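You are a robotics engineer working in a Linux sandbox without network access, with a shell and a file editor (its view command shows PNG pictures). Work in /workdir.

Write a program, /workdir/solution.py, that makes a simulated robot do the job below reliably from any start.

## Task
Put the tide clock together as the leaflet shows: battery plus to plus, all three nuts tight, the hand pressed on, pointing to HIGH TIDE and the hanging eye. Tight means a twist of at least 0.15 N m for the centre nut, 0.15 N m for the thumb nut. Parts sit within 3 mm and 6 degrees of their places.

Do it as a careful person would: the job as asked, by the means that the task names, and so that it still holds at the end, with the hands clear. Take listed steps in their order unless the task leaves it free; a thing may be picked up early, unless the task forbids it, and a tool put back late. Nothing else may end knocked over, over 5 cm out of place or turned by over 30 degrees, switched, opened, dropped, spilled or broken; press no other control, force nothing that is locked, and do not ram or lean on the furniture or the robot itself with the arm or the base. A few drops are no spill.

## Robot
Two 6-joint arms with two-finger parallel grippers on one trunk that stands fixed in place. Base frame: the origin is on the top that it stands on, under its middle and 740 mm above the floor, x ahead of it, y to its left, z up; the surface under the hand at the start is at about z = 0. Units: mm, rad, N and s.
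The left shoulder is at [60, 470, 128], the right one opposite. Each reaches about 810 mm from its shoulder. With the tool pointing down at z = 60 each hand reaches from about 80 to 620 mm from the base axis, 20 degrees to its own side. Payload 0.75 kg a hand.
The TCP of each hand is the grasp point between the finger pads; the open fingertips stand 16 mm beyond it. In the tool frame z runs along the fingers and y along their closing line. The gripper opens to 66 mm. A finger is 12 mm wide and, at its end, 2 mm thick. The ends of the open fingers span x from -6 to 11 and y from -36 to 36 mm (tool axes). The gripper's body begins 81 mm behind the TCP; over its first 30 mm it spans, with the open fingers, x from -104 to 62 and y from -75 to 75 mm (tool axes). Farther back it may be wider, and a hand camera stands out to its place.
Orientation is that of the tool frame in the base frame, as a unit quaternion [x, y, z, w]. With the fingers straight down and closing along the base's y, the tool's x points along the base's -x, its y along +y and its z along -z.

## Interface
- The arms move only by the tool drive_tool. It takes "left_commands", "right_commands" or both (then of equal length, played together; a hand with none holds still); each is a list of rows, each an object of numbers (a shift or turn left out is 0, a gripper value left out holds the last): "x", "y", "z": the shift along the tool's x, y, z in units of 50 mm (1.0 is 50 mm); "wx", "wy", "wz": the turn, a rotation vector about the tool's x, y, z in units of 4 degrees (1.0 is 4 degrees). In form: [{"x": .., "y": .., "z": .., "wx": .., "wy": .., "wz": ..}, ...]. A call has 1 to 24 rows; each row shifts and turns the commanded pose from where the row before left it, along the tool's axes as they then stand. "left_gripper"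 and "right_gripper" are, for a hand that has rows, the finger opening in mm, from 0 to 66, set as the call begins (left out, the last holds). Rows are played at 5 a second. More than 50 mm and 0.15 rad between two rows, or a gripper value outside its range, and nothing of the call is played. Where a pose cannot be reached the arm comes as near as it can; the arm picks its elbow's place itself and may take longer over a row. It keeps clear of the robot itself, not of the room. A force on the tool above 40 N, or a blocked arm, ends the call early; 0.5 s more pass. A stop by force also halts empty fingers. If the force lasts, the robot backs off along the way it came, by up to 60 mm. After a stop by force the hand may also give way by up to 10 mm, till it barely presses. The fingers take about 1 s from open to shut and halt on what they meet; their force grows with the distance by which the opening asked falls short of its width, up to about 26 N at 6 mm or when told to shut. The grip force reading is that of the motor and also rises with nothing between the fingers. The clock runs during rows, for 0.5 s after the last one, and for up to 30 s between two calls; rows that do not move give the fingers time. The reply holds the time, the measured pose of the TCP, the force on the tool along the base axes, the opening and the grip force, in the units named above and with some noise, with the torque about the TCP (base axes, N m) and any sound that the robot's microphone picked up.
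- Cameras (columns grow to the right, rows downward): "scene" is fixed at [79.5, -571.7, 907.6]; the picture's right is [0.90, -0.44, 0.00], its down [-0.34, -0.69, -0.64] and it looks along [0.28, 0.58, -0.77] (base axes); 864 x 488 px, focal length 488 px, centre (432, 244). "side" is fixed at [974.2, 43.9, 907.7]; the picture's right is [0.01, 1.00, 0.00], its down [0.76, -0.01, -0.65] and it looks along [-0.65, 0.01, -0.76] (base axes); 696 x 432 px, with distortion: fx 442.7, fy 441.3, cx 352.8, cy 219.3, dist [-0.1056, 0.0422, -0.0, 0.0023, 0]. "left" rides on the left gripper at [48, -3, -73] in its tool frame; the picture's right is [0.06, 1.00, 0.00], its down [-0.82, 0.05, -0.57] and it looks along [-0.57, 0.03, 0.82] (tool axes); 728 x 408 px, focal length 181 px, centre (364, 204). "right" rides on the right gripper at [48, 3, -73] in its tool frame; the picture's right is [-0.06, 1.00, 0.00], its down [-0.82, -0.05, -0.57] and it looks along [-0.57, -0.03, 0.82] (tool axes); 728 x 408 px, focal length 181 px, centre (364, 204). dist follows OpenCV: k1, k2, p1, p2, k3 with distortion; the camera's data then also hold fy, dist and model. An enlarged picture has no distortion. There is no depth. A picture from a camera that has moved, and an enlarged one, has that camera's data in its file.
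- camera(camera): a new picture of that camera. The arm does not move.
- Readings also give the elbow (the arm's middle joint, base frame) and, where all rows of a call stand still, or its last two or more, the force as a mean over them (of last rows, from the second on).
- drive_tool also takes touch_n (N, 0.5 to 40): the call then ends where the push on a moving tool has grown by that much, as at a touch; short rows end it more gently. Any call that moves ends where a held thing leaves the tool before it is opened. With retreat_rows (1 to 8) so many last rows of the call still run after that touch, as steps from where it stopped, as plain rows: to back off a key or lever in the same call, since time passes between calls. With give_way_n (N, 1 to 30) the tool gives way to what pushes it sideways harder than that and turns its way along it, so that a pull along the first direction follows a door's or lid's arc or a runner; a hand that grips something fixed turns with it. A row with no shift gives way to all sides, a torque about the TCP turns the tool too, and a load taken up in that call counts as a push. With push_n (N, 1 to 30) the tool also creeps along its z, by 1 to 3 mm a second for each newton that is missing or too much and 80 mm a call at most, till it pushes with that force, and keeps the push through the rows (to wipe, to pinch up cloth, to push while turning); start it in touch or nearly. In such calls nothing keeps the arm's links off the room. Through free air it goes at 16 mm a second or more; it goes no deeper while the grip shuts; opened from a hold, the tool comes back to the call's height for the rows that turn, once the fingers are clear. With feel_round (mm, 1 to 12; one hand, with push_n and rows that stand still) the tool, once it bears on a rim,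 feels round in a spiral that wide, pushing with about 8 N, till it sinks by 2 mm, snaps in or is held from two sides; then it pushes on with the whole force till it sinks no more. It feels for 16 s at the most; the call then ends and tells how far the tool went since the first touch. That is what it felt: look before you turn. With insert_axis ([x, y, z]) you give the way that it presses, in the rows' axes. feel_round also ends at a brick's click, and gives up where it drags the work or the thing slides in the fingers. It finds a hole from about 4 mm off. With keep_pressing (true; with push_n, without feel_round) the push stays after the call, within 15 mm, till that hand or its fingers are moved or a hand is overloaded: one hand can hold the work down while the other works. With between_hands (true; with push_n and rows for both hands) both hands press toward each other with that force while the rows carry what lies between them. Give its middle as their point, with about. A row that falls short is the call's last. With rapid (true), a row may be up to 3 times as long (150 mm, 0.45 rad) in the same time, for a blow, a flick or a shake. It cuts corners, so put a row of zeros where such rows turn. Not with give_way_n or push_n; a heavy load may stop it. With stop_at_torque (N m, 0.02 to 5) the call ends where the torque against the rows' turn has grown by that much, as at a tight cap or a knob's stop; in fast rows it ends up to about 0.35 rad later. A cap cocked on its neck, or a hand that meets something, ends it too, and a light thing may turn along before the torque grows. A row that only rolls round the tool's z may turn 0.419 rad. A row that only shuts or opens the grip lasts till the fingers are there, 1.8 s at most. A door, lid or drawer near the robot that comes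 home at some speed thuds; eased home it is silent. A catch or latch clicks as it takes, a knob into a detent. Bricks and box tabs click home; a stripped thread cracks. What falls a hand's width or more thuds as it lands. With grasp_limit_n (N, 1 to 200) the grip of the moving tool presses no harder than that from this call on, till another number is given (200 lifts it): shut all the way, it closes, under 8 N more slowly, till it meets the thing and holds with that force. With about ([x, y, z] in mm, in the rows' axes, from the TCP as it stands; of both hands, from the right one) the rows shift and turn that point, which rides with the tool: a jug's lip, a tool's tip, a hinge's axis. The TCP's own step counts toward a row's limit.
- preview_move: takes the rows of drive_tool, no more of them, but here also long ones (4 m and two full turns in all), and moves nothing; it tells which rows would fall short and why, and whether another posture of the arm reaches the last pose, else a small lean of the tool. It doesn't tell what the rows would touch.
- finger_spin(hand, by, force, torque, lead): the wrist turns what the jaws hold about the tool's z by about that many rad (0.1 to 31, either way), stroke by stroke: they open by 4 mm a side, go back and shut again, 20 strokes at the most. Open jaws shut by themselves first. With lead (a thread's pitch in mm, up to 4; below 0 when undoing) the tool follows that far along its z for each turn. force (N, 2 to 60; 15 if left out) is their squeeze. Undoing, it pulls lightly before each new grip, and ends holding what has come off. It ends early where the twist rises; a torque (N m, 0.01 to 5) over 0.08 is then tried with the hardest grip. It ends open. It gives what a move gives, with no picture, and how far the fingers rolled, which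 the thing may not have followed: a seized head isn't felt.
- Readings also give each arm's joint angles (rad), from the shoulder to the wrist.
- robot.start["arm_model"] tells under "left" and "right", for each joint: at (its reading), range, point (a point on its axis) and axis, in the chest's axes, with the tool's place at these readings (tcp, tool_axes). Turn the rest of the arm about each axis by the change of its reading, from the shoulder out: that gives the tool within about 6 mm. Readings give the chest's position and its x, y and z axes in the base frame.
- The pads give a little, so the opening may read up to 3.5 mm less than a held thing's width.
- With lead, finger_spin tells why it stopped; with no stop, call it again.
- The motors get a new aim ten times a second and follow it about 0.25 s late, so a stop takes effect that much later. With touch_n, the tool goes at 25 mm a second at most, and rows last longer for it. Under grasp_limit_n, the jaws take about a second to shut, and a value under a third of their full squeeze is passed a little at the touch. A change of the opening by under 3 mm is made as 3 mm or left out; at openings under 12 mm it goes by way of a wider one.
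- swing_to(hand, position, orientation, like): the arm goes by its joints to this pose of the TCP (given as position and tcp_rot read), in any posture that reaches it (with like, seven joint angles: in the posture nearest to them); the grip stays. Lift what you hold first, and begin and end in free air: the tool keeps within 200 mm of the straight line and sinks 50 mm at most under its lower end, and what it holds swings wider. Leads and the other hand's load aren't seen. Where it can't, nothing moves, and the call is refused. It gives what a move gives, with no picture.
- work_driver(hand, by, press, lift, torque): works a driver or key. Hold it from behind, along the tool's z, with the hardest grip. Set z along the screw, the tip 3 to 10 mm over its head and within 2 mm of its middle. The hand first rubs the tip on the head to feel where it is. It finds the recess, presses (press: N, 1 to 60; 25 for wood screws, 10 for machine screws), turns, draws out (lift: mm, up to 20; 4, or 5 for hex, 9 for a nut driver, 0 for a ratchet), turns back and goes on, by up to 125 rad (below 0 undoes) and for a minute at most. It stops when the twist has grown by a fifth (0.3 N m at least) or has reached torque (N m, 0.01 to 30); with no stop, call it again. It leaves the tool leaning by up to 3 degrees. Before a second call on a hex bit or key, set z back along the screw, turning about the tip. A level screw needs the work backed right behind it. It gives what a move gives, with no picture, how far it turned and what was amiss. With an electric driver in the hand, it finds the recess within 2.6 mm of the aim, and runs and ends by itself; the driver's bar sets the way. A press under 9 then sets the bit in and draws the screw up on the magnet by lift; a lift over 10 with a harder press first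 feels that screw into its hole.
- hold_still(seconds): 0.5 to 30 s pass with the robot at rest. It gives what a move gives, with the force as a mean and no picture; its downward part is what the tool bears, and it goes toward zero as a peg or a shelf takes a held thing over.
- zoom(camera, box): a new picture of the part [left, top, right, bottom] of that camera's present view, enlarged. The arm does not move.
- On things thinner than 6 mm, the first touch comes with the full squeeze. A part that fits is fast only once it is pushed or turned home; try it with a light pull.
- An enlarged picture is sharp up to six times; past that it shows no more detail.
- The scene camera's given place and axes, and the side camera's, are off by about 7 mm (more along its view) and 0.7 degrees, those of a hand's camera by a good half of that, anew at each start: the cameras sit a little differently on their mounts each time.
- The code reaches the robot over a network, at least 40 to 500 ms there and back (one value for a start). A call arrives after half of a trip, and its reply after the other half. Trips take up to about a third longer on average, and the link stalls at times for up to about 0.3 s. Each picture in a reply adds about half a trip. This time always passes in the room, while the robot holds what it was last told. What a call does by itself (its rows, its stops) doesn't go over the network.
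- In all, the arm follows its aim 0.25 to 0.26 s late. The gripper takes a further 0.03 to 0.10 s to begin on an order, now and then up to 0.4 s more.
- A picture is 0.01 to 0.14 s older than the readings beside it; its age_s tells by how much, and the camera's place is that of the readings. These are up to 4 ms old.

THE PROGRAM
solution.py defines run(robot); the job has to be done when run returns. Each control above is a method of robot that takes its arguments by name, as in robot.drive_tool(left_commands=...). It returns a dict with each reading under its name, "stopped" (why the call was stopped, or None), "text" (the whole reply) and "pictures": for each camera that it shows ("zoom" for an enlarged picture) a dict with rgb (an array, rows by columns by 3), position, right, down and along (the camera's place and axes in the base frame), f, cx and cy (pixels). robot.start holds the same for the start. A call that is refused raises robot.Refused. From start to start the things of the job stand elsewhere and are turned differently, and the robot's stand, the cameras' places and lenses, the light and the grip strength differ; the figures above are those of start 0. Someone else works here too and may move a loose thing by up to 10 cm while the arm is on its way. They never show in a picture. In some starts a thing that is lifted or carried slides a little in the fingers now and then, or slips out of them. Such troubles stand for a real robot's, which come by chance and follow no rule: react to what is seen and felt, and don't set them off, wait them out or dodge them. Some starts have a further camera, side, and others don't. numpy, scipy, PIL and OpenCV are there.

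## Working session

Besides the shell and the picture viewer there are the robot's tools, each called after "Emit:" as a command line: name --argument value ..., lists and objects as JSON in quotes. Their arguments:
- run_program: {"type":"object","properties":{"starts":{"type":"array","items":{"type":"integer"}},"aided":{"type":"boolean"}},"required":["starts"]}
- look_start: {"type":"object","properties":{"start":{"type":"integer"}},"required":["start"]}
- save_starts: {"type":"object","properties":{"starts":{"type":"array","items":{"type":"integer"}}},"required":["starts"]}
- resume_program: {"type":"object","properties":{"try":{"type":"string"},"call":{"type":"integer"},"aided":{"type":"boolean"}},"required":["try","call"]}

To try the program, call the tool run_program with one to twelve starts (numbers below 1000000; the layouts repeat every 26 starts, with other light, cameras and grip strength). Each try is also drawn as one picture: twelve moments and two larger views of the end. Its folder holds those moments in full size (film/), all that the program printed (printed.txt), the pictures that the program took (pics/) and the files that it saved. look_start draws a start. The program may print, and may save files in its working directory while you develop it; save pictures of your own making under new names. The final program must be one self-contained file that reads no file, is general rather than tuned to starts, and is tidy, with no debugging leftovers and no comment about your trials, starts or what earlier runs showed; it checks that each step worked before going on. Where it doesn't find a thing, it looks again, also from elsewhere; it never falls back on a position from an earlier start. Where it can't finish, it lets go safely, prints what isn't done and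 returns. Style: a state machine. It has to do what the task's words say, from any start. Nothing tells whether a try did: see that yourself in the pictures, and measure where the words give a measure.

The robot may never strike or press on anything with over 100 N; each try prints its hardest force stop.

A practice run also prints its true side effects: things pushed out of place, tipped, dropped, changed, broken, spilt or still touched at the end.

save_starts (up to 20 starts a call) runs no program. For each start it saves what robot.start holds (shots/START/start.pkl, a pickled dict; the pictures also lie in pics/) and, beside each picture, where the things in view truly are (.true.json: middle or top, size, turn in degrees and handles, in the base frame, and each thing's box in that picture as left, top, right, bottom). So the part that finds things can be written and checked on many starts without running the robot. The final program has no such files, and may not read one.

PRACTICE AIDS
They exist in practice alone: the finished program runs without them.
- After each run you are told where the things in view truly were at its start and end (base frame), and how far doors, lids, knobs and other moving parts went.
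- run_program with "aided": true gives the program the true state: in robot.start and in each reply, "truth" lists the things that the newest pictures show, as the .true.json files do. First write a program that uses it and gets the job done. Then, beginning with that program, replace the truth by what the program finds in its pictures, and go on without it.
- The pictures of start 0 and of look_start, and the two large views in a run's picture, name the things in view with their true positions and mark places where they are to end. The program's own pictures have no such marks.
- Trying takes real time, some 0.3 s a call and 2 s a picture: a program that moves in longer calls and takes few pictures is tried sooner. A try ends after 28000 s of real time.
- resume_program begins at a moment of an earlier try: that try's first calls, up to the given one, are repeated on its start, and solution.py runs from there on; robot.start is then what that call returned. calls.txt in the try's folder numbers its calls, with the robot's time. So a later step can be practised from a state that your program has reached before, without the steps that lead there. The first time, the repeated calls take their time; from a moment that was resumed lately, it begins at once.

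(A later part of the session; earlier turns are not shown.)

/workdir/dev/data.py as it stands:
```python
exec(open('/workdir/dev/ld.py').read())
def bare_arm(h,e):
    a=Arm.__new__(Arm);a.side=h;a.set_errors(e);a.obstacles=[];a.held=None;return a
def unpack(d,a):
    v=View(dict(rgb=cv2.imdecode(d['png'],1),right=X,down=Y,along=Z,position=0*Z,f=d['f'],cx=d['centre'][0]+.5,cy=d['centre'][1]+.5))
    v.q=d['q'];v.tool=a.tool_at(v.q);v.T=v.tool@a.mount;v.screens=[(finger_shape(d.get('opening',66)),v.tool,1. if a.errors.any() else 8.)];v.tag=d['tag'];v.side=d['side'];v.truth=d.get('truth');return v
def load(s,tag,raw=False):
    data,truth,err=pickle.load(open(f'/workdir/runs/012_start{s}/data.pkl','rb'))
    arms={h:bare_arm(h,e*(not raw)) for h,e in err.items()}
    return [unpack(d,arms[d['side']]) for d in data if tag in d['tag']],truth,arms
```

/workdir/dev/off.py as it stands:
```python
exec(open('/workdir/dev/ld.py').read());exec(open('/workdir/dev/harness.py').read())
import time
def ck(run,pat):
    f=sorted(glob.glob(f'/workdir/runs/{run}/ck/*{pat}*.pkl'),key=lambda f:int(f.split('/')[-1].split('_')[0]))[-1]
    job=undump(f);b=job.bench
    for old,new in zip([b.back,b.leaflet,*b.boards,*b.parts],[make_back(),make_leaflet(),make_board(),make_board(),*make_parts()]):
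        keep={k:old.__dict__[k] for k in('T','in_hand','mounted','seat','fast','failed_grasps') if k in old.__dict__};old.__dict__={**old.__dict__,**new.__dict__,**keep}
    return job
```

View /workdir/tmp/m.png

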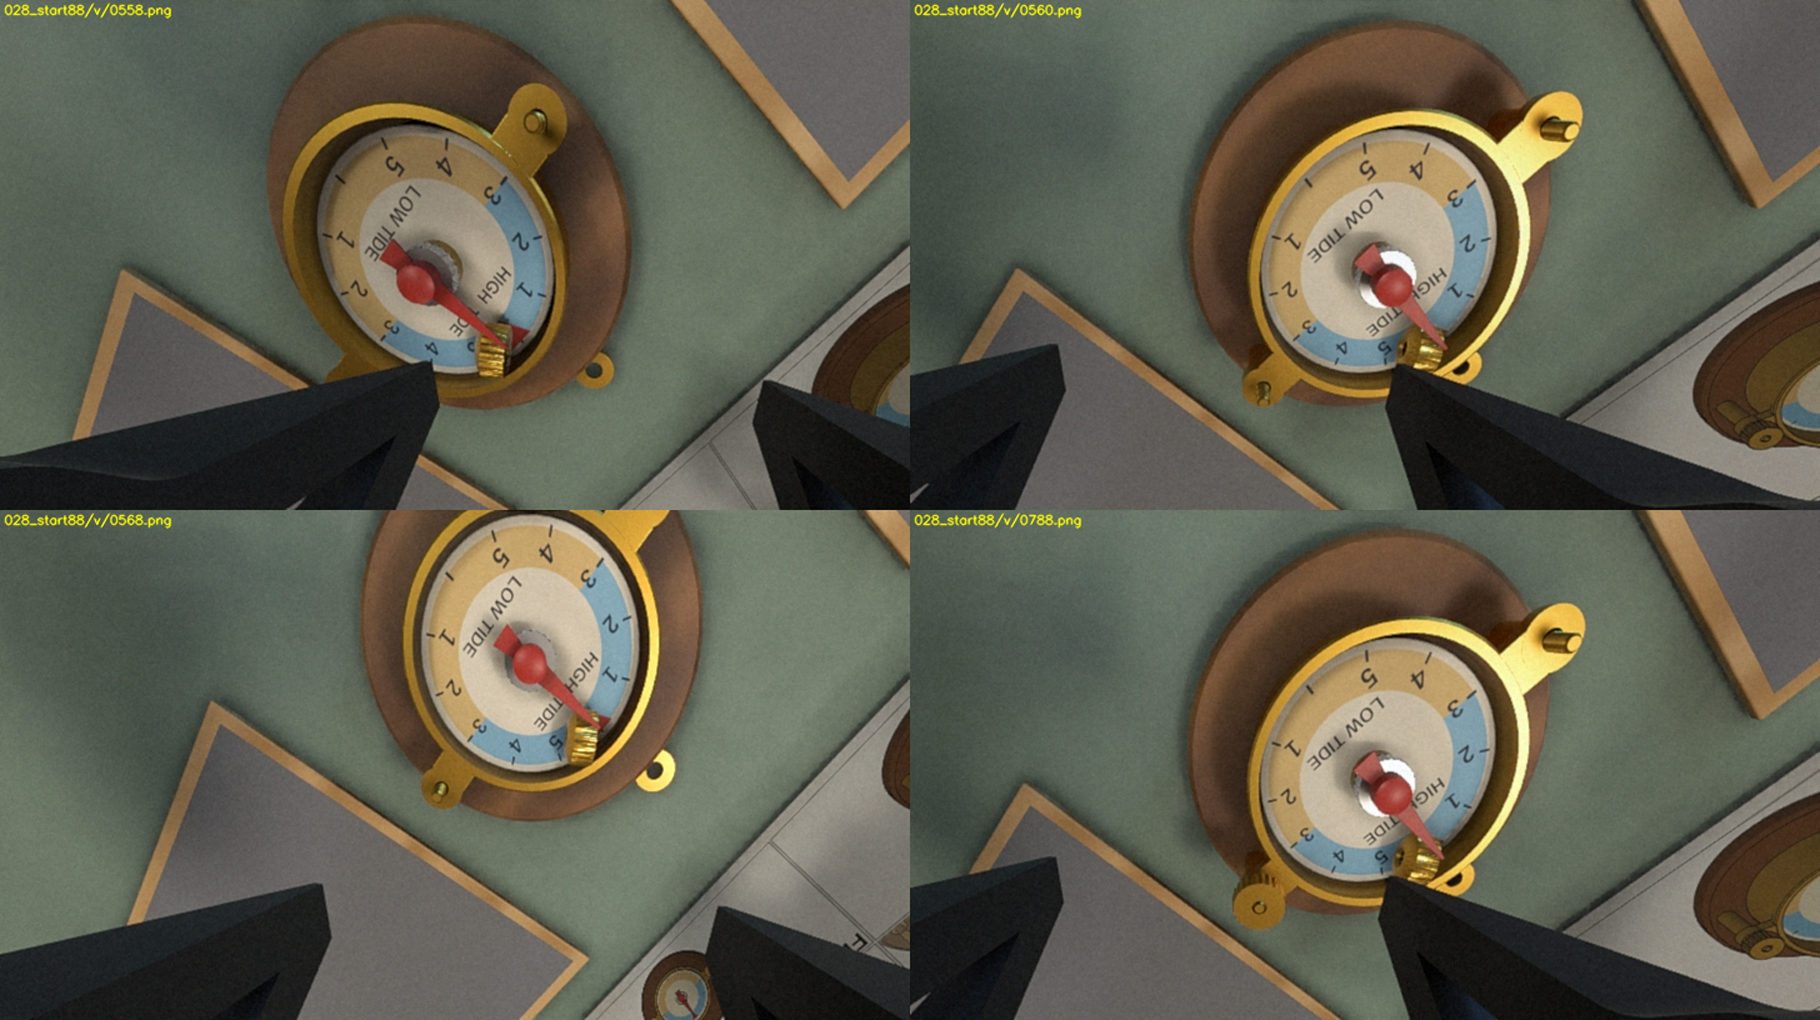

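```bash
cd /workdir && ls && wc -l src/*.py dev/*.py && cat mk.sh
```

```text
dev
lg.sh
lx.sh
mk.sh
pics
runs
shots
solution.py
src
start0
tmp
   151 src/a_geometry.py
   274 src/b_vision.py
   179 src/c_shapes.py
   183 src/d_parts.py
   177 src/d_search.py
   353 src/e_arm.py
    66 src/f_calib.py
   244 src/g_bench.py
   486 src/h_job.py
    19 dev/audit.py
    15 dev/c1.py
    32 dev/c2.py
    18 dev/c3.py
    10 dev/data.py
     8 dev/drops.py
    22 dev/e1.py
    28 dev/e2.py
    37 dev/e3.py
    24 dev/e4.py
    42 dev/e5.py
    31 dev/e6.py
    38 dev/e7.py
    62 dev/e8.py
     5 dev/ed.py
    50 dev/explib.py
    86 dev/harness.py
    40 dev/hooks.py
    17 dev/kin0.py
     7 dev/ld.py
    29 dev/m2.py
    24 dev/m3.py
    23 dev/m4.py
    49 dev/m_back.py
    33 dev/m_fing.py
    80 dev/m_parts.py
    18 dev/mont.py
     8 dev/off.py
     9 dev/plot.py
    17 dev/s_desc.py
    13 dev/s_flow.py
    13 dev/s_ins.py
    13 dev/s_sink.py
    10 dev/s_tight.py
    13 dev/showtruth.py
    14 dev/t_chart.py
    15 dev/t_close.py
    13 dev/t_det.py
    14 dev/t_fix.py
     7 dev/t_insp.py
     6 dev/t_k.py
    15 dev/t_k2.py
    15 dev/t_load.py
     7 dev/t_load2.py
    11 dev/t_mos.py
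    10 dev/t_mov.py
    16 dev/t_nut.py
    10 dev/t_nut2.py
    10 dev/t_peg.py
    24 dev/t_plan.py
    13 dev/t_reg.py
    19 dev/t_track.py
    21 dev/t_track2.py
    67 dev/viz.py
    14 dev/x1.py
    11 dev/x2.py
    18 dev/x3.py
    12 dev/x4.py
  3418 total
#!/bin/bash
# mk.sh [python lines appended]
cd /workdir; cat src/*.py dev/harness.py dev/hooks.py > solution.py; for a in "$@"; do if [ -f "$a" ]; then cat "$a"; else echo "$a"; fi >> solution.py; done; python3 -c "exec(open('solution.py').read()); make_parts()"
```

```bash
cd /workdir && cat dev/drops.py dev/t_chart.py dev/t_reg.py
```

```text
def EXPERIMENT(job):
    rng=np.random.default_rng(int(abs(_H['r'].start['left_position'][0])*10));P_={'battery':.25,'movement':.2,'dial':.15,'rim':.2}
    todo={id(p) for p in job.bench.parts if rng.random()<P_.get(p.name,.4)}
    def inject(j):
        if id(j.part) in todo:
            todo.discard(id(j.part));a=j.arm;h=rng.uniform(15,50);a.hover(j.over_seat(j.part.entry),h);w=a.opening;a.grip(w+6);a.grip(0);log('INJECT',j.part.name,round(h));raise Trouble('injected drop '+j.part.name)
    hook(Job,'align',None,inject)
STOP=lambda job:_H['r'].t>3000 or job.visits[State.RECOVER,job.part]>5
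exec(open('/workdir/dev/off.py').read());exec(open('/workdir/dev/data.py').read().split('\n',1)[1])
class Rb: start=pickle.load(open(glob.glob('/workdir/shots/*/start.pkl')[0],'rb'))
def bench(s):
    V,tr,arms=load(s,'survey');b=Bench(Rb)
    for a in b.arms: a.set_errors(arms[a.side].errors)
    for v in V: v.arm=b.arms[v.side=='right'];v.fingers=finger_shape(66)
    b.views=V;b.find_fixture(b.back,.25);b.chart();return b,tr
if __name__=='__main__':
  for s in map(int,sys.argv[1:]):
    b,tr=bench(s);out=[]
    def who(p,T): return ''.join({'c':'C','t':'T'}[k[0]] for k,t in tr.items() if 'nut' in k and norm(apply(T,p.face)[:2]-t['centre'][:2])<15)
    for p in b.parts[3],b.parts[6]:
        out.append(p.name[:4]+':'+','.join(f"{m:.2f}{who(p,T)}" for m,T in candidates(b.screen(b.views,p),p,12)[:6]))
    print(s,*out,[who(p,p.T) if p.T is not None else None for p in b.parts if p.is_nut],[None if p.T is None else round(min(norm(p.spot[:2]-t['centre'][:2]) for k,t in tr.items() if p.name in k)) for p in b.parts if not p.is_nut])
exec(open('/workdir/dev/off.py').read())
from collections import defaultdict
parts={p.name:p for p in make_parts()}
for kind in sys.argv[2:]:
  R=defaultdict(list)
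  for f in sorted(glob.glob(f'/workdir/runs/{sys.argv[1]}_start*/d/*_{kind}.pkl')):
    V,name,g,T=undump(f)
    if T is None or name=='back': continue
    if kind=='load': T=V[0].tool@T
    if kind=='gl' and np.allclose(g,T): continue
    r=fit(V,parts[name].shape,T,spread(1,2),1);R[name].append((r.share,r.balance,r.balance,r.count/max(r.share,.01)/sum(len(parts[name].shape.seen_from(apply(inv(T),v.T[:3,3]))[0]) for v in V),f.split('start')[1].replace('/d/',':').split('_')[0]))
  for n,L in R.items():
    A=np.array([l[:4] for l in L]);print(kind,n,len(L),*[np.percentile(A[:,i],q) for i,q in ((0,[0,10,50]),(1,[0,10,50]),(2,[0,10,50]),(3,[0,10,50]))],[l[4] for l in sorted(L,key=lambda l:l[1])[:4]])
```

```bash
cd /workdir && cat src/a_geometry.py src/b_vision.py
```

```text
from collections import Counter
from contextlib import suppress
from enum import Enum, auto
from functools import lru_cache
from itertools import product
from operator import itemgetter

import cv2
import numpy as np
from scipy.optimize import least_squares
from scipy.spatial.transform import Rotation

# ---------------------------------------------------------------- geometry

X, Y, Z = np.eye(3)
DEG = np.pi / 180
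norm = np.linalg.norm


def unit(v):
    return v / norm(v, axis=-1, keepdims=True)


def ramp(x, a, b):
    return np.clip((x - a) / (b - a), 0, 1)


def wrap(angle, period=2 * np.pi):
    return (angle + period / 2) % period - period / 2


def turn(rotvec):
    return cv2.Rodrigues(np.array(rotvec, float))[0]


def rotvec(R):
    return Rotation.from_matrix(R[:3, :3]).as_rotvec()


def pose(R=np.eye(3), p=(0, 0, 0)):
    T = np.eye(4)
    T[:3, :3], T[:3, 3] = R[:3, :3], p
    return T


def shift(x=0, y=0, z=0):
    return pose(p=(x, y, z))


def spin(axis, angle):
    return pose(turn(axis * angle))


def inv(T):
    return pose(T[:3, :3].T, -T[:3, 3] @ T[:3, :3])


def apply(T, points):
    return np.asarray(points, float) @ T[:3, :3].T + T[:3, 3]


def nudge(T, step):
    """T shifted by step[:3] and turned by step[3:], in its own axes."""
    return T @ pose(turn(step[3:]), step[:3])


def between(A, B):
    """The step that nudges A into B."""
    D = inv(A) @ B
    return np.r_[D[:3, 3], rotvec(D)]


def yaw_of(T):
    return np.arctan2(T[1, 0] - T[0, 1], T[0, 0] + T[1, 1])


def tilt_of(T):
    return np.arccos(np.clip(T[2, 2], -1, 1))


def upright(p, yaw=0.0):
    return pose(turn(Z * yaw), p)


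def angles(count):
    return np.arange(count) * 2 * np.pi / count


def ring(radius, z, arc=(0, 360), count=16):
    a = np.linspace(*arc, count, endpoint=False) * DEG
    return np.c_[radius * np.cos(a), radius * np.sin(a), 0 * a + z]


def grid(xs, ys, zs):
    return np.array([(x, y, z) for x in xs for y in ys for z in zs], float)


# -------------------------------------------------------------- kinematics

SHOULDER = {"left": np.array([60.0, 470, 128]), "right": np.array([60.0, -470, 128])}
JOINT_SIGNS = {"left": np.array([-1, 1, 1, -1, 1, -1]), "right": np.ones(6)}
UPPER_ARM, FOREARM, HAND_LENGTH = np.array([59.55, 0, 300]), 300.0, 199.7
JOINT_AXES = (Z, Y, Y, Z, Y, Z)
LINKS = (0 * Z, UPPER_ARM, FOREARM * Z, 0 * Z, 0 * Z, HAND_LENGTH * Z)
JOINT_LOW = np.array([-3.0, -1.75, 0.33, -3.0, -1.78, -3.0])
JOINT_HIGH = np.array([3.0, 1.18, 3.0, 3.0, 2.15, 3.0])
JOINT_STIFFNESS = np.array([150, 400, 550, 70, 140, 22])      # N m per rad
DOWN = spin(Y, np.pi)


def link_frames(side, q):
    """The frame at the far end of each link; the last one is the tool's."""
    T, frames = pose(p=SHOULDER[side]), []
    for axis, link, angle in zip(JOINT_AXES, LINKS, q):
        R = turn(axis * angle)
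        T = T @ pose(R, R @ link)
        frames.append(T)
    return frames


def forward(side, q):
    return link_frames(side, q)[-1]


def inverse(side, T):
    """Elbow-up joint angles for a tool pose, or None if it is too far away."""
    wrist = T[:3, 3] - HAND_LENGTH * T[:3, 2] - SHOULDER[side]
    upper, reach = norm(UPPER_ARM), norm(wrist)
    cosine = (reach ** 2 - upper ** 2 - FOREARM ** 2) / (2 * upper * FOREARM)
    if abs(cosine) >= 1:
        return None
    bend, crank = np.arccos(cosine), np.arctan2(UPPER_ARM[0], UPPER_ARM[2])
    waist = np.arctan2(wrist[1], wrist[0])
    shoulder = (np.arctan2(norm(wrist[:2]), wrist[2]) - crank
                - np.arctan2(FOREARM * np.sin(bend), upper + FOREARM * cosine))
    elbow = bend + crank
    W = (turn(Z * waist) @ turn(Y * (shoulder + elbow))).T @ T[:3, :3]
    return np.array([waist, shoulder, elbow, np.arctan2(W[1, 2], W[0, 2]),
                     np.arccos(np.clip(W[2, 2], -1, 1)), np.arctan2(W[2, 1], -W[2, 0])])


def within_limits(q):
    return q is not None and bool(np.all(q > JOINT_LOW) and np.all(q < JOINT_HIGH))


def jacobian(side, q, point):
    """Speed of a point riding on the tool, and the tool's rate of turn, per joint."""
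    frames = link_frames(side, q)
    axes = np.array([T[:3, :3] @ axis for T, axis in zip(frames, JOINT_AXES)])
    pivots = np.array([SHOULDER[side]] + [T[:3, 3] for T in frames[:-1]])
    return np.c_[np.cross(axes, point - pivots), axes].T


# ------------------------------------------------------ fitting shapes to pictures

class Solid:
    """A convex body that hides edges: half spaces, a round wall, a bore."""

    def __init__(self, planes, centre=(0, 0), radius=None, bore=None):
        self.planes = np.array(planes, float)
        self.centre, self.radius, self.bore = np.array(centre, float), radius, bore

    def distance(self, points):
        d = (points @ self.planes[:, :3].T - self.planes[:, 3]).max(1)
        if self.radius:
            r = norm(points[:, :2] - self.centre, axis=1)
            d = np.maximum(d, np.maximum(r - self.radius, self.bore - r) if self.bore else r - self.radius)
        return d

    def _chord(self, start, way, radius):
        (x, y), (dx, dy) = (start[:, :2] - self.centre).T, way[:, :2].T
        a, b = dx * dx + dy * dy + 1e-12, x * dx + y * dy
        root = np.sqrt(np.maximum(b * b - a * (x * x + y * y - radius ** 2), 0))
        return (-b - root) / a, (-b + root) / a

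    def hides(self, points, eye, skin=0.08):
        way, normals = eye - points, self.planes[:, :3]
        room = self.planes[:, 3:] - skin - normals @ points.T
        rate = normals @ way.T
        t = room / np.where(np.abs(rate) < 1e-9, 1e-9, rate)
        enter = np.where(rate <= -1e-9, t, 0).max(0).clip(0)
        leave = np.where(rate > -1e-9, t, 1).min(0).clip(max=1)
        if self.radius:
            a, b = self._chord(points, way, self.radius - skin)
            enter, leave = np.maximum(enter, a), np.minimum(leave, b)
        hidden = leave > enter
        if self.bore:
            a, b = self._chord(points, way, self.bore + skin)
            hidden &= (enter < a) | (leave > b)
        return hidden


class Shape:
    """The edges of a part as sample points with tangents, its solids, and shapes mounted on it."""

    def __init__(self, spacing):
        self.spacing, self.solids, self.riders = spacing, [], []
        self.points, self.tangents = np.zeros((0, 3)), np.zeros((0, 3))
        self.flanks, self.traced = np.zeros((0, 4)), []

    def carry(self, riders):
        self.riders, self.traced = riders, []

    def _steps(self, length):
        n = max(2, int(length / self.spacing))
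        return (np.arange(n) + 0.5) / n

    def _add(self, points, tangents):
        self.points = np.r_[self.points, points]
        self.tangents = np.r_[self.tangents, tangents]

    def line(self, a, b):
        a, b = np.array(a, float), np.array(b, float)
        t = self._steps(norm(b - a))
        self._add(a + np.outer(t, b - a), np.tile(unit(b - a), (len(t), 1)))

    def outline(self, corners, z):
        for a, b in zip(corners, corners[1:]):
            self.line((*a, z), (*b, z))

    def rectangle(self, x0, x1, y0, y1, z):
        self.outline([(x0, y0), (x1, y0), (x1, y1), (x0, y1), (x0, y0)], z)

    def circle(self, radius, z, centre=(0, 0), arc=(0, 2 * np.pi)):
        a = arc[0] + (arc[1] - arc[0]) * self._steps(radius * (arc[1] - arc[0]))
        c, s = np.cos(a), np.sin(a)
        self._add(np.c_[centre[0] + radius * c, centre[1] + radius * s, 0 * a + z],
                  np.c_[-s, c, 0 * a])

    def flank(self, radius, z0, z1, centre=(0, 0)):
        """The two outlines of an upright cylinder, which follow the viewer."""
        z = z0 + (z1 - z0) * self._steps(z1 - z0)
        for r in (radius, -radius):
            self.flanks = np.r_[self.flanks, np.c_[np.tile(centre, (len(z), 1)), z, 0 * z + r]]

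    def cylinder(self, radius, z0, z1, centre=(0, 0), bore=None):
        self.solids.append(Solid([(0, 0, 1, z1), (0, 0, -1, -z0)], centre, radius, bore))

    def drum(self, radius, z0, z1, centre=(0, 0)):
        """A cylinder with all its edges."""
        self.cylinder(radius, z0, z1, centre)
        self.flank(radius, z0, z1, centre)
        for z in (z0, z1):
            self.circle(radius, z, centre)

    def box(self, x0, x1, y0, y1, z0, z1):
        self.solids.append(Solid(np.c_[np.r_[np.eye(3), -np.eye(3)], [x1, y1, z1, -x0, -y0, -z0]]))

    def prism(self, corners, z0, z1):
        """A plate with all its level edges; the corners go counter-clockwise."""
        corners = np.array([*corners, corners[0]], float)
        normals = unit(np.diff(corners, axis=0)[:, ::-1] * [1, -1])
        sides = [(*normal, 0, normal @ corner) for normal, corner in zip(normals, corners)]
        self.solids.append(Solid([(0, 0, 1, z1), (0, 0, -1, -z0), *sides]))
        for z in (z0, z1):
            self.outline(corners, z)

    def distance(self, points):
        return np.min([solid.distance(points) for solid in self.solids]
                      + [shape.distance(apply(inv(T), points)) for shape, T in self.riders], axis=0)

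    def hides(self, points, eye, skin=0.08, but=None):
        hidden = np.zeros(len(points), bool)
        for solid in self.solids:
            hidden |= solid.hides(points, eye, skin)
        for i, (shape, T) in enumerate(self.riders):
            if i != but:
                hidden |= shape.hides(apply(inv(T), points), apply(inv(T), eye), min(skin, -0.7))
        return hidden

    def seen_from(self, eye):
        """The points and tangents of the edges that an eye can see."""
        for earlier, edges in self.traced:
            if norm(eye - earlier) < 0.025 * norm(eye):
                return edges
        self.traced = [(eye, self._trace(eye))] + self.traced[:20]
        return self.traced[0][1]

    def _trace(self, eye):
        axis, r = self.flanks[:, :3], self.flanks[:, 3:]
        way = (eye - axis) * [1, 1, 0]
        sine = np.clip(r / (norm(way, axis=1, keepdims=True) + 1e-9), -1, 1)
        way = unit(way + 1e-9 * X)
        rims = axis + r * (way * sine + np.cross(Z, way) * np.sqrt(1 - sine ** 2))
        rims = rims[np.abs(sine[:, 0]) < 0.8]
        points = np.r_[self.points, rims]
        tangents = np.r_[self.tangents, np.tile(Z, (len(rims), 1))]
        shown = ~self.hides(points, eye)
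        points, tangents = points[shown], tangents[shown]
        for i, (shape, T) in enumerate(self.riders):
            edges, along = shape.seen_from(apply(inv(T), eye))
            shown = ~self.hides(apply(T, edges), eye, but=i)
            points, tangents = np.r_[points, apply(T, edges)[shown]], np.r_[tangents, along[shown] @ T[:3, :3].T]
        return points, tangents


class View:
    """A picture, the pose of its camera, and the things that stand in its way."""

    def __init__(self, picture):
        self.rgb = np.ascontiguousarray(picture["rgb"], np.uint8)
        axes = np.array([picture[k] for k in ("right", "down", "along")], float).T
        self.T = pose(Rotation.from_matrix(axes).as_matrix(), picture["position"])
        self.f = float(picture["f"])
        self.centre = np.array([picture["cx"], picture["cy"]], float) - 0.5
        self.size = np.array(self.rgb.shape[1::-1])
        self.smooth = cv2.GaussianBlur(self.rgb.astype(np.float32), (0, 0), 0.8)
        self.screens = []

    def project(self, points):
        c = apply(inv(self.T), points)
        return self.f * c[..., :2] / np.maximum(c[..., 2:], 1e-3) + self.centre

    def ray(self, pixels):
        d = (np.asarray(pixels, float) - self.centre) / self.f
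        return unit(d @ self.T[:3, :2].T + self.T[:3, 2])

    def on_level(self, pixels, z):
        d = self.ray(pixels)
        return self.T[:3, 3] + d * (z - self.T[2, 3]) / np.minimum(d[..., 2:], -1e-3)

    def shows(self, points, border=3):
        uv = self.project(points)
        shown = np.all((uv > border) & (uv < self.size - 1 - border), axis=1)
        for shape, T, margin in self.screens:
            local = inv(T)
            shown &= ~shape.hides(apply(local, points), apply(local, self.T[:3, 3]), -margin)
        return shown

    def sample(self, pixels):
        grid = np.asarray(pixels, np.float32)
        flat = cv2.remap(self.smooth, grid.reshape(len(grid), -1, 2), None, cv2.INTER_LINEAR,
                         borderMode=cv2.BORDER_REPLICATE)
        return flat.reshape(*grid.shape[:-1], 3)

    def edge_strength(self, pixels, normals, reach):
        """Contrast across the model's edge, at each pixel step along its normals."""
        along = normals[:, ::-1] * [1, -1]
        steps = np.arange(-reach - 2, reach + 3)[None, :, None, None]
        lanes = np.array([-1.5, 0, 1.5])[None, None, :, None]
        strip = self.sample(pixels[:, None, None] + steps * normals[:, None, None]
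                            + lanes * along[:, None, None])
        mean = strip.mean(2)
        across = norm(mean[:, 2:] - mean[:, :-2], axis=2) / 2
        askew = norm(strip[:, 1:-1, 2] - strip[:, 1:-1, 0], axis=2) / 3
        return across, askew


class Fit:
    """A fitted pose and how firmly the picture holds it.

    Of the model's edge points it tells how many were found, their share of all,
    and their `balance`, which is low if only those of one direction were found.
    """

    def __init__(self, T, information=np.zeros((6, 6)), count=0, share=0.0, balance=0.0):
        self.T, self.information, self.count, self.share, self.balance = T, information, count, share, balance


def spread(mm, degrees):
    """Information matrix of a pose known to so many mm and degrees, in its own axes."""
    return np.diag(np.r_[np.ones(3) * mm, np.ones(3) * degrees * DEG] ** -2.0)


def match_edges(view, shape, T, reach_mm):
    """For each visible model point, the picture's three best edges across it."""
    points, tangents = shape.seen_from(apply(inv(T), view.T[:3, 3]))
    shown = view.shows(apply(T, points))
    points, tangents = points[shown], tangents[shown]
    if len(points) < 8:
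        return None
    uv = view.project(apply(T, points))
    normals = unit(view.project(apply(T, points + 0.01 * tangents)) - uv + 1e-12)[:, ::-1] * [1, -1]
    scale = view.f / np.median(apply(inv(view.T) @ T, points)[:, 2])
    reach = int(np.clip(reach_mm * scale, 3, 60))
    strength, askew = view.edge_strength(uv, normals, reach)
    before, here, after = strength[:, :-2], strength[:, 1:-1], strength[:, 2:]
    peak = (here >= before) & (here > after) & (here > 1.2) & (askew[:, 1:-1] < 0.5 * here + 0.3)
    offsets = np.arange(-reach, reach + 1) + (before - after) / (2 * (before - 2 * here + after) - 1e-6)
    order = np.argsort(-here * peak, axis=1)[:, :3]
    power = np.take_along_axis(here * peak, order, 1)
    offsets = np.where(power > 0, np.take_along_axis(offsets, order, 1), 0)
    weights = np.sqrt(power / (power[:, :1] + 1e-6)) * power / (power + 3)
    return points, normals, (uv * normals).sum(1)[:, None] + offsets, weights, scale


def pixel_rates(view, T, points, normals):
    """How far each edge point moves across itself for a nudge of the part."""
    local = inv(view.T) @ T
    c = apply(local, points)
    g = np.c_[normals, -(normals * c[:, :2]).sum(1) / c[:, 2]] * view.f / c[:, 2:] @ local[:3, :3]
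    return np.c_[g, np.cross(points, g)]


def balance(normals, found):
    """How evenly the edges found in one picture cover all directions, from 0 to 1."""
    scatter = normals[found].T @ normals[found] / max(found.sum(), 1)
    expected = (normals.T @ normals + np.eye(2)) / len(normals)
    evenness = np.linalg.eigvals(np.linalg.solve(expected, scatter)).real.min()
    return ramp(evenness, 0.3, 0.8) * ramp(np.linalg.eigvalsh(scatter)[0], 0.05, 0.12)


def fit(views, shape, guess, prior, reach=3.0, expected=None):
    """Pull a shape onto the edges in the views, narrowing the search from `reach` mm."""
    T, expected = guess, guess if expected is None else expected
    for stage in np.geomspace(reach, 0.3, 2 + int(1.6 * np.log2(reach / 0.3))):
        matches = [(v, *m) for v in views if (m := match_edges(v, shape, T, stage))]
        if not matches:
            return Fit(guess)
        for _ in range(4):
            rates, misses, trust, hits = [], [], [], []
            for view, points, normals, places, weights, scale in matches:
                gaps = places - (view.project(apply(T, points)) * normals).sum(1)[:, None]
                width = max(0.4 * stage * scale, 0.7)
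                votes = weights / (1 + (gaps / width) ** 2) ** 2
                best = np.arange(len(gaps)), votes.argmax(1)
                rates.append(pixel_rates(view, T, points, normals))
                misses.append(gaps[best])
                trust.append(votes[best] / (2 * width) ** 2)
                hits.append((weights[best] > 0.15) & (np.abs(gaps[best]) < 1.5 * width))
            J, r, w, found = (np.concatenate(a) for a in (rates, misses, trust, hits))
            information = J.T @ (J * w[:, None])
            T = nudge(T, np.linalg.solve(information + prior, J.T @ (w * r) + prior @ between(T, expected)))
    return Fit(T, information, int(found.sum()), found.mean(),
               max(balance(match[2], hit) for match, hit in zip(matches, hits)))
```

```bash
cd /workdir && cat src/c_shapes.py src/d_parts.py
```

```text
# ------------------------------------------------------------------ shapes
# Each part's origin is under its middle (or its spindle); x points to the
# hanging eye once it is mounted. The battery's z runs to its plus end.

EYE_X, STUD_Y = 89.0, 69.0
STUD_TOP, POST_TOP, BACK_TOP, BOARD_TOP = 70.0, 48.0, 18.0, 8.0


def back_shape():
    s = Shape(3)
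    s.circle(80, BACK_TOP)
    s.cylinder(80, 0, BACK_TOP)
    s.spacing = 1.5
    s.circle(11, 7, (EYE_X, 0), (-2, 2))
    s.cylinder(11, 0, 7, (EYE_X, 0))
    for half in (22.4, 25.4):
        for z in (BACK_TOP, 23):
            s.rectangle(9 - half, 9 + half, -half, half, z)
    s.box(-35, -23, -25.4, 25.4, 0, 22)
    for way in (1, -1):
        wall, clip, contact = (sorted(way * np.array(span)) for span in ((22.4, 25.4), (15, 21), (25.4, 28.6)))
        s.box(9 + wall[0], 9 + wall[1], -25.4, 25.4, 0, 23)
        s.box(-16.4, 34.4, *wall, 0, 23)
        post = (0, way * STUD_Y)
        s.drum(6, BACK_TOP, POST_TOP, post)
        s.flank(2.9, POST_TOP, STUD_TOP - 2, post)
        s.cylinder(2.9, 0, STUD_TOP - 1, post)
        s.circle(1.95, STUD_TOP, post)
        for z in (BACK_TOP, 22):
            s.line((-29 + way * 6, -14, z), (-29 + way * 6, 14, z))
        for x in (-39.3, -21.8):
            s.box(x, x + 3.1, *clip, 0, 29.2)
            for y in clip:
                s.line((x, y, 29.2), (x + 3.1, y, 29.2))
        for z in (BACK_TOP, 29.2):
            s.line((-39.3, clip[0], z), (-39.3, clip[1], z))
        s.box(-35, -23, *contact, 0, 30.8)
        for y, z in ((28.6, BACK_TOP), (28.6, 30.8), (25.4, 22)):
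            s.line((-35, way * y, z), (-23, way * y, z))
    return s


def battery_shape():
    s = Shape(1)
    s.drum(7, -25, 25)
    s.circle(7, 11.45)
    return s


def movement_shape():
    s = Shape(1.5)
    corners = [(-13, -22), (31, -22), (31, 22), (-13, 22)]
    s.prism(corners, 0, 19.5)
    for corner in corners:
        s.line((*corner, 0), (*corner, 19.5))
    s.spacing = 0.8
    for radius, z0, z1, ridge in ((3.76, 24.5, 38, 30), (2.78, 39.5, 43, 43), (1.6, 43, 49, 49)):
        s.flank(radius, z0, z1)
        s.cylinder(radius, 0, z1)
        s.circle(radius, ridge)
    return s


def dial_shape():
    s = Shape(3)
    for radius in (49, 45.75, 32.2):
        s.circle(radius, 3.2)
    s.cylinder(49, 0, 3.2)
    s.spacing = 0.8
    s.drum(10.5, 3.2, 11)
    s.circle(4.25, 11)
    s.outline([(45.7, 6.8), (32.1, 0), (45.7, -6.8), (45.7, 6.8)], 3.2)
    return s


def nut_shape(radius, height, bore):
    """A knurled drum with a conical, countersunk underside."""
    s, foot, waist = Shape(0.8), bore + 1.2, 3
    slope = waist / (radius - foot)
    s.circle(radius, height)
    s.cylinder(radius - 0.2, waist, height)
    s.solids.append(Solid([(0, 0, 1, waist), *((*normal, slope * foot) for normal in ring(slope, -1, count=8))],
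                          radius=radius - 0.2, bore=foot))
    s.spacing = 0.45
    for r, z in ((bore, height), (bore, 1.2), (foot, 0)):
        s.circle(r, z)
    s.spacing = 1.8
    s.flank(radius - 0.1, waist, height)
    s.circle(radius + 0.25, waist)
    return s


def hand_shape():
    s = Shape(0.8)
    s.drum(7, 0, 9.8)
    s.prism([(6, -3.87), (39.9, -0.66), (39.9, 0.66), (6, 3.87)], 0.3, 1.75)
    s.prism([(-15.95, -4.92), (-6, -3.17), (-6, 3.17), (-15.95, 4.92)], 0.3, 1.75)
    return s


def rim_shape():
    s = Shape(3)
    for radius, z in ((50.9, 38), (50.9, 0.8), (54, 0.8)):
        s.circle(radius, z)
    s.cylinder(54, 0.8, 38, bore=50.9)
    s.cylinder(54.6, 37, 38, bore=50.9)
    for way in (1, -1):
        angle, ear = way * np.pi / 2, (0, way * STUD_Y)
        s.spacing = 3
        s.circle(54.6, 38, arc=(angle + 0.2, angle + np.pi - 0.2))
        s.spacing = 1
        s.circle(3.4, 38, ear)
        s.cylinder(10.05, 30.3, 38, ear, 3.4)
        s.box(-8.85, 8.85, *sorted((way * 52, way * 64)), 30.3, 38)
        for z in (30.3, 38):
            s.circle(10.05, z, ear, (angle - 2.1, angle + 2.1))
            for x in (-8.85, 8.85):
                s.line((x, way * 55, z), (x, way * 62, z))
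    return s


def finger_shape(opening):
    """Both fingers in the tool's frame: wedges that widen from their tips."""
    s = Shape(0.7)
    for way in (1, -1):
        y = opening / 2
        s.line((8.55, way * y, 16), (-1.7, way * y, 16))
        s.line((-1.7, way * y, 16), (-6.47, way * (y + 0.33), -9))
        s.line((8.55, way * (y + 1), 16), (13.7, way * (y + 11.5), -9))
        s.solids.append(Solid([(0, 0, 1, 16), (0, -way, 0, -y), (0, way, 0.42, y + 7.7),
                               (1, 0, 0.21, 11.9), (-1, 0, 0.19, 4.7)]))
        s.box(-15, 40, *sorted((way * (y + 6), way * (y + 35))), -90, -52)
    s.box(-104, 20, -75, 75, -120, -70)
    return s


def leaflet_shape():
    """The leaning sheet and the room behind it, from the middle of its lower edge."""
    s = Shape(8)
    s.line((0, -210, 0), (0, 210, 0))
    s.spacing = 1
    for y in (-210, 210):
        s.line((0, y, 0), (12, y, 20))
    s.solids.append(Solid([(-0.866, 0, 0.5, 0), (1, 0, 0, 175), (0, 1, 0, 210), (0, -1, 0, 210), (0, 0, 1, 265)]))
    return s


def board_shape():
    s = Shape(8)
    s.box(-130, 130, -135, 135, -10, BOARD_TOP)
    for border in (0, 8):
        s.rectangle(border - 130, 130 - border, border - 135, 135 - border, BOARD_TOP)
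    return s


def stand_shape():
    """The robot's pole and the feet of its arms."""
    s = Shape(8)
    s.cylinder(24, 0, 1000)
    s.cylinder(46, 0, 55)
    for shoulder in SHOULDER.values():
        s.cylinder(105, 0, 15, shoulder[:2])
        s.cylinder(78, 0, 190, shoulder[:2])
    return s


@lru_cache
def gripper_points(opening):
    """Points on the gripper's hull in the tool's frame, and the room each should keep."""
    points = [(x, way * (opening / 2 + y), 16 - up)
              for up in (0, 4, 8, 14, 20, 28, 36, 46, 58, 72, 86) for way in (1, -1)
              for x in np.linspace(-6 - 0.15 * up, 9 + 0.21 * up + max(up - 58, 0) / 2, 4)
              for y in np.linspace(0, 2 + 0.42 * up, 2 + up // 25)]
    points += [(x, y, z) for x in np.linspace(-104, 62, 7) for y in np.linspace(-75, 75, 7)
               for z in (-81, -140) if z == -81 or abs(y) == 75 or x in (-104, 62)]
    points = np.array(points)
    return points, np.minimum(0.1 * (16 - points[:, 2]), 10)


# ------------------------------------------------------------------- parts

def pointing_down(p, yaw=0.0, lean=0.0):
    """A tool pose; the camera looks along `yaw`, and `lean` raises the fingers that way."""
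    return upright(p, yaw) @ DOWN @ spin(Y, -lean)


class Thing:
    """Something on the table. Its pose T is None while it is unknown or in a hand."""

    def __init__(self, name, shape, extent, T=None):
        self.name, self.shape, self.extent, self.T = name, shape, extent, T


class Grasp:
    """The tool's pose in the part's frame, and the width that the fingers close on."""

    def __init__(self, T, width, lean=0.0):
        self.T, self.width, self.lean, self.cost = T, width, lean, 5 * abs(lean)


def pinch(point, yaw, lean, width, rest=np.eye(4), ahead=2.0):
    """The grasp with the fingertips at a point of the part, `ahead` mm off the wrist's axis."""
    tips = pointing_down(np.add(point, 5 * abs(np.sin(lean)) * Z), yaw, lean)
    return Grasp(rest @ tips @ shift(-ahead, 0, -16), width, lean)


class Part(Thing):
    """A thing that can be recognised: by its edges, and by patches of colour.

    `face` is the middle of the side seen from above, `level` its usual height over the
    table. `attitudes` are the usual ways for it to lie, `tumbles` those after a fall; then
    it is turned back by one of its `holds`: a point, the axis to pinch along, and the width.
    On the way to one of its `seats` it is steered by its `guides`: so many mm over the
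    seat it has its `entry`, is stuck if still above its `perch`, and meets its `thread`.
    A part that has to be pressed home takes the push on its `crown`.
    """

    def __init__(self, name, shape, extent, face, level, attitudes, patches, grasps=(), seats=(), entry=0.0,
                 guides=ring(1, 0, count=2), perch=3.8, crown=None, pitch=0.0, thread=0.0,
                 core=(0, 0, 0), tumbles=(), holds=()):
        super().__init__(name, shape, extent)
        self.face, self.core, self.level, self.flat = np.array(face, float), np.array(core, float), level, attitudes[0]
        self.patches, self.grasps, self.seats, self.entry, self.guides = patches, grasps, seats, entry, guides
        self.perch, self.crown, self.pitch, self.thread, self.is_nut = perch, crown, pitch, thread, pitch > 0
        self.holds, self.guises = holds, [[attitude @ shift(*-self.face) for attitude in attitudes]]
        if tumbles:
            poses = [tumble @ shift(*-self.core) for tumble in tumbles]
            self.guises.append([shift(z=-np.percentile(apply(T, shape.points)[:, 2], 80)) @ T for T in poses])
        self.in_hand, self.seat, self.fast, self.mounted, self.failed_grasps = None, None, False, False, []

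    @property
    def spot(self):
        return apply(self.T, self.face)

    @property
    def width(self):
        """Where it is held for mounting."""
        return self.grasps[0].width

    def fallen(self, T):
        return len(self.guises) > 1 and tilt_of(T) > 65 * DEG

    def patches_at(self, T):
        """Of a fallen part, only the colour of its core counts."""
        return [(self.patches[0][0], self.core + grid(*[(-3, 3)] * 3))] if self.fallen(T) else self.patches

    def lowest(self, T):
        return apply(T, self.shape.points)[:, 2].min()

    def lying(self, spot, yaw, attitude=None):
        """The part's pose when it touches the ground at a spot; flat, unless told otherwise."""
        T = (self.flat if attitude is None else attitude) @ shift(*-self.face)
        return upright(spot - min(self.lowest(T), T[2, 3]) * Z, yaw) @ T

    def at_rest(self, T):
        """A fitted pose cleared of its noise: the roll of a lying cylinder, a slight tilt."""
        flat = self.flat
        if abs(flat[2, 2]) < 0.5:
            T = max((T @ spin(Z, a) for a in angles(180)), key=lambda U: (U @ inv(flat))[2, 2])
        if tilt_of(T @ inv(flat)) > 5 * DEG:
            return T
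        return upright(apply(T, self.face), yaw_of(T @ inv(flat))) @ flat @ shift(*-self.face)


LEANS = np.radians([0, 10, -10, 20, -20, 32, -32])
FLAT = [spin(Z, a) for a in angles(36)]
MOVEMENT_TOP = BACK_TOP + 20
PIN_TOP = BACK_TOP + 50


def tipped(count, *turns):
    """Attitudes tipped about these axes by so many degrees, each facing `count` ways."""
    return [spin(Z, a) @ spin(axis, degrees * DEG) for axis, degrees in turns for a in angles(count)]


def make_board():
    def border(out):
        return np.r_[grid([-130 - out, 130 + out], range(-120, 121, 40), [BOARD_TOP]),
                     grid(range(-120, 121, 40), [-135 - out, 135 + out], [BOARD_TOP])]

    return Part("board", board_shape(), 190, (0, 0, BOARD_TOP), BOARD_TOP, [spin(Z, a) for a in angles(120)[:60]],
                [("-table", border(-14)), ("table", border(9))])


def make_leaflet():
    return Part("leaflet", leaflet_shape(), 380, (0, 0, 0), 0, [spin(Z, a * DEG) for a in range(-30, 31, 2)],
                [("-table", grid([12, 30], range(-195, 196, 30), [0])), ("table", grid([-8], range(-195, 196, 30), [0])),
                 *(("table", grid([0, 10, 20], [y], [0])) for y in (-236, 236))])


def make_back():
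    return Part("back", back_shape(), 105, (0, 0, BACK_TOP), BACK_TOP, FLAT,
                [("wood", ring(73, BACK_TOP)), ("-wood", ring(98, BACK_TOP)), ("-table", ring(8, 7) + EYE_X * X)])


def make_battery():
    rest = spin(Y, -np.pi / 2)
    return Part("battery", battery_shape(), 27, (0, 0, 0), 12, [T @ inv(rest) for T in FLAT],
                [("blue", grid([0], [-3, 3], range(-21, 8, 7))), ("red", grid([0], [-3, 3], [16, 21]))],
                [pinch((x, 0, -4), yaw, lean, 14, rest) for x in (0, -18, 18) for yaw in angles(2) for lean in LEANS]
                + [pinch((0, 0, -4), yaw + np.pi / 2, lean, 51, rest) for yaw in angles(2) for lean in 1.3 * LEANS[1:]],
                [upright((-29, 0, 29), -np.pi / 2) @ inv(rest)], 10, grid([0], [0], [-18, 18]), perch=8.5, crown=7)


def make_movement():
    return Part("movement", movement_shape(), 52, (9, 0, 19.5), 25, FLAT,
                [("dark", grid([-8, 9, 26], [-17, 17], [19.5])), ("warm", ring(2.5, 33, count=8)),
                 *(("grey", ring(18.5, 19.5, (a, a + 90), 4) + 9 * X) for a in range(0, 360, 90))],
                [pinch((9, 0, 9.5), yaw, lean, 44) for yaw in angles(4) for lean in LEANS],
                [shift(z=BACK_TOP)], 5, ring(22, 0, count=4) + 9 * X, core=(9, 0, 10),
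                tumbles=tipped(24, (X, 90), (X, -90), (Y, 90), (Y, -90), (Y, 135)),
                holds=[((9, 0, 10), axis, 44) for axis in (X, Y)])


def make_dial():
    return Part("dial", dial_shape(), 51, (0, 0, 3.2), 21, FLAT,
                [("blue", np.r_[ring(36, 3.2, (20, 85), 6), ring(36, 3.2, (-20, -85), 6)]),
                 ("warm", ring(36, 3.2, (100, 270))), ("light", ring(17, 3.2)), ("red", grid([40, 43], [0], [3.2]))],
                [pinch((0, 0, 5), yaw + np.pi / 8, lean, 19.8) for yaw in angles(8) for lean in LEANS],
                [shift(z=MOVEMENT_TOP)], PIN_TOP - MOVEMENT_TOP)


def make_nut(name, radius, height, bore, tint, place, tip, pitch):
    return Part(name, nut_shape(radius, height, bore), 19, (0, 0, height), height + 4,
                [np.eye(4)] + tipped(8, (Y, 24), (Y, 45)),
                [(tint, ring(8, height)), ("-table", ring(8, height))],
                [pinch((0, 0, 3.5), yaw, lean, 2 * radius, ahead=1) for yaw in angles(24) for lean in LEANS],
                [upright(place, a) for a in angles(24)], tip - place[2], perch=12.8, pitch=pitch, thread=6.7,
                core=(0, 0, height / 2 + 0.5), tumbles=[DOWN] + tipped(12, (Y, 90)) + tipped(8, (Y, 145)),
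                holds=[((0, 0, height / 2 + 0.5), axis, 2 * radius) for axis in ring(1, 0, (0, 180), 4)])


def make_hand():
    return Part("hand", hand_shape(), 41, (0, 0, 1.8), 7, [spin(Z, a) for a in angles(48)],
                [("red", grid([-13, 12, 17, 22, 27], [0], [1.8])), ("red", ring(3, 5, count=6)),
                 ("-red", grid([17, 22, 27], [-7, 7], [1.8])), ("-blue", ring(13, 1.8))],
                [pinch((0, 0, 2.5), yaw, lean, 14) for yaw in angles(2) for lean in LEANS],
                [shift(z=61)], PIN_TOP - 61, perch=5.5, crown=11,
                core=(0, 0, 6), tumbles=tipped(36, (X, 180), (X, 90), (X, -90)),
                holds=[((0, 0, 9.5), X, 14), ((12, 0, 1), X, 56)])


def make_rim():
    walls = [a + half for a in np.radians([0, 25, -25, 50, -50]) for half in angles(2)]
    return Part("rim", rim_shape(), 88, (0, 0, 38), 45, FLAT[:18],
                [("brass", ring(52.7, 38, count=24)), ("warm", grid([-6, 6], [-72, -62, 62, 72], [38])),
                 ("-brass", ring(15, 38))],
                [pinch((52.7 * np.cos(a), 52.7 * np.sin(a), 26), a + np.pi / 2 + half, lean, 3.5)
                 for a in walls for half in angles(2) for lean in LEANS],
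                [upright(BACK_TOP * Z, a) for a in angles(2)], STUD_TOP - POST_TOP,
                grid([0], [-STUD_Y, STUD_Y], [30]))


def make_parts():
    """The loose parts in the leaflet's order."""
    return [make_battery(), make_movement(), make_dial(),
            make_nut("centre nut", 10.95, 11, 4.33, "grey", (0, 0, MOVEMENT_TOP + 11), PIN_TOP, 1.25),
            make_hand(), make_rim(),
            *(make_nut("thumb nut", 11.47, 13, 3.32, "warm", (0, y, POST_TOP + 8), STUD_TOP, 1.0)
              for y in (-STUD_Y, STUD_Y))]
```

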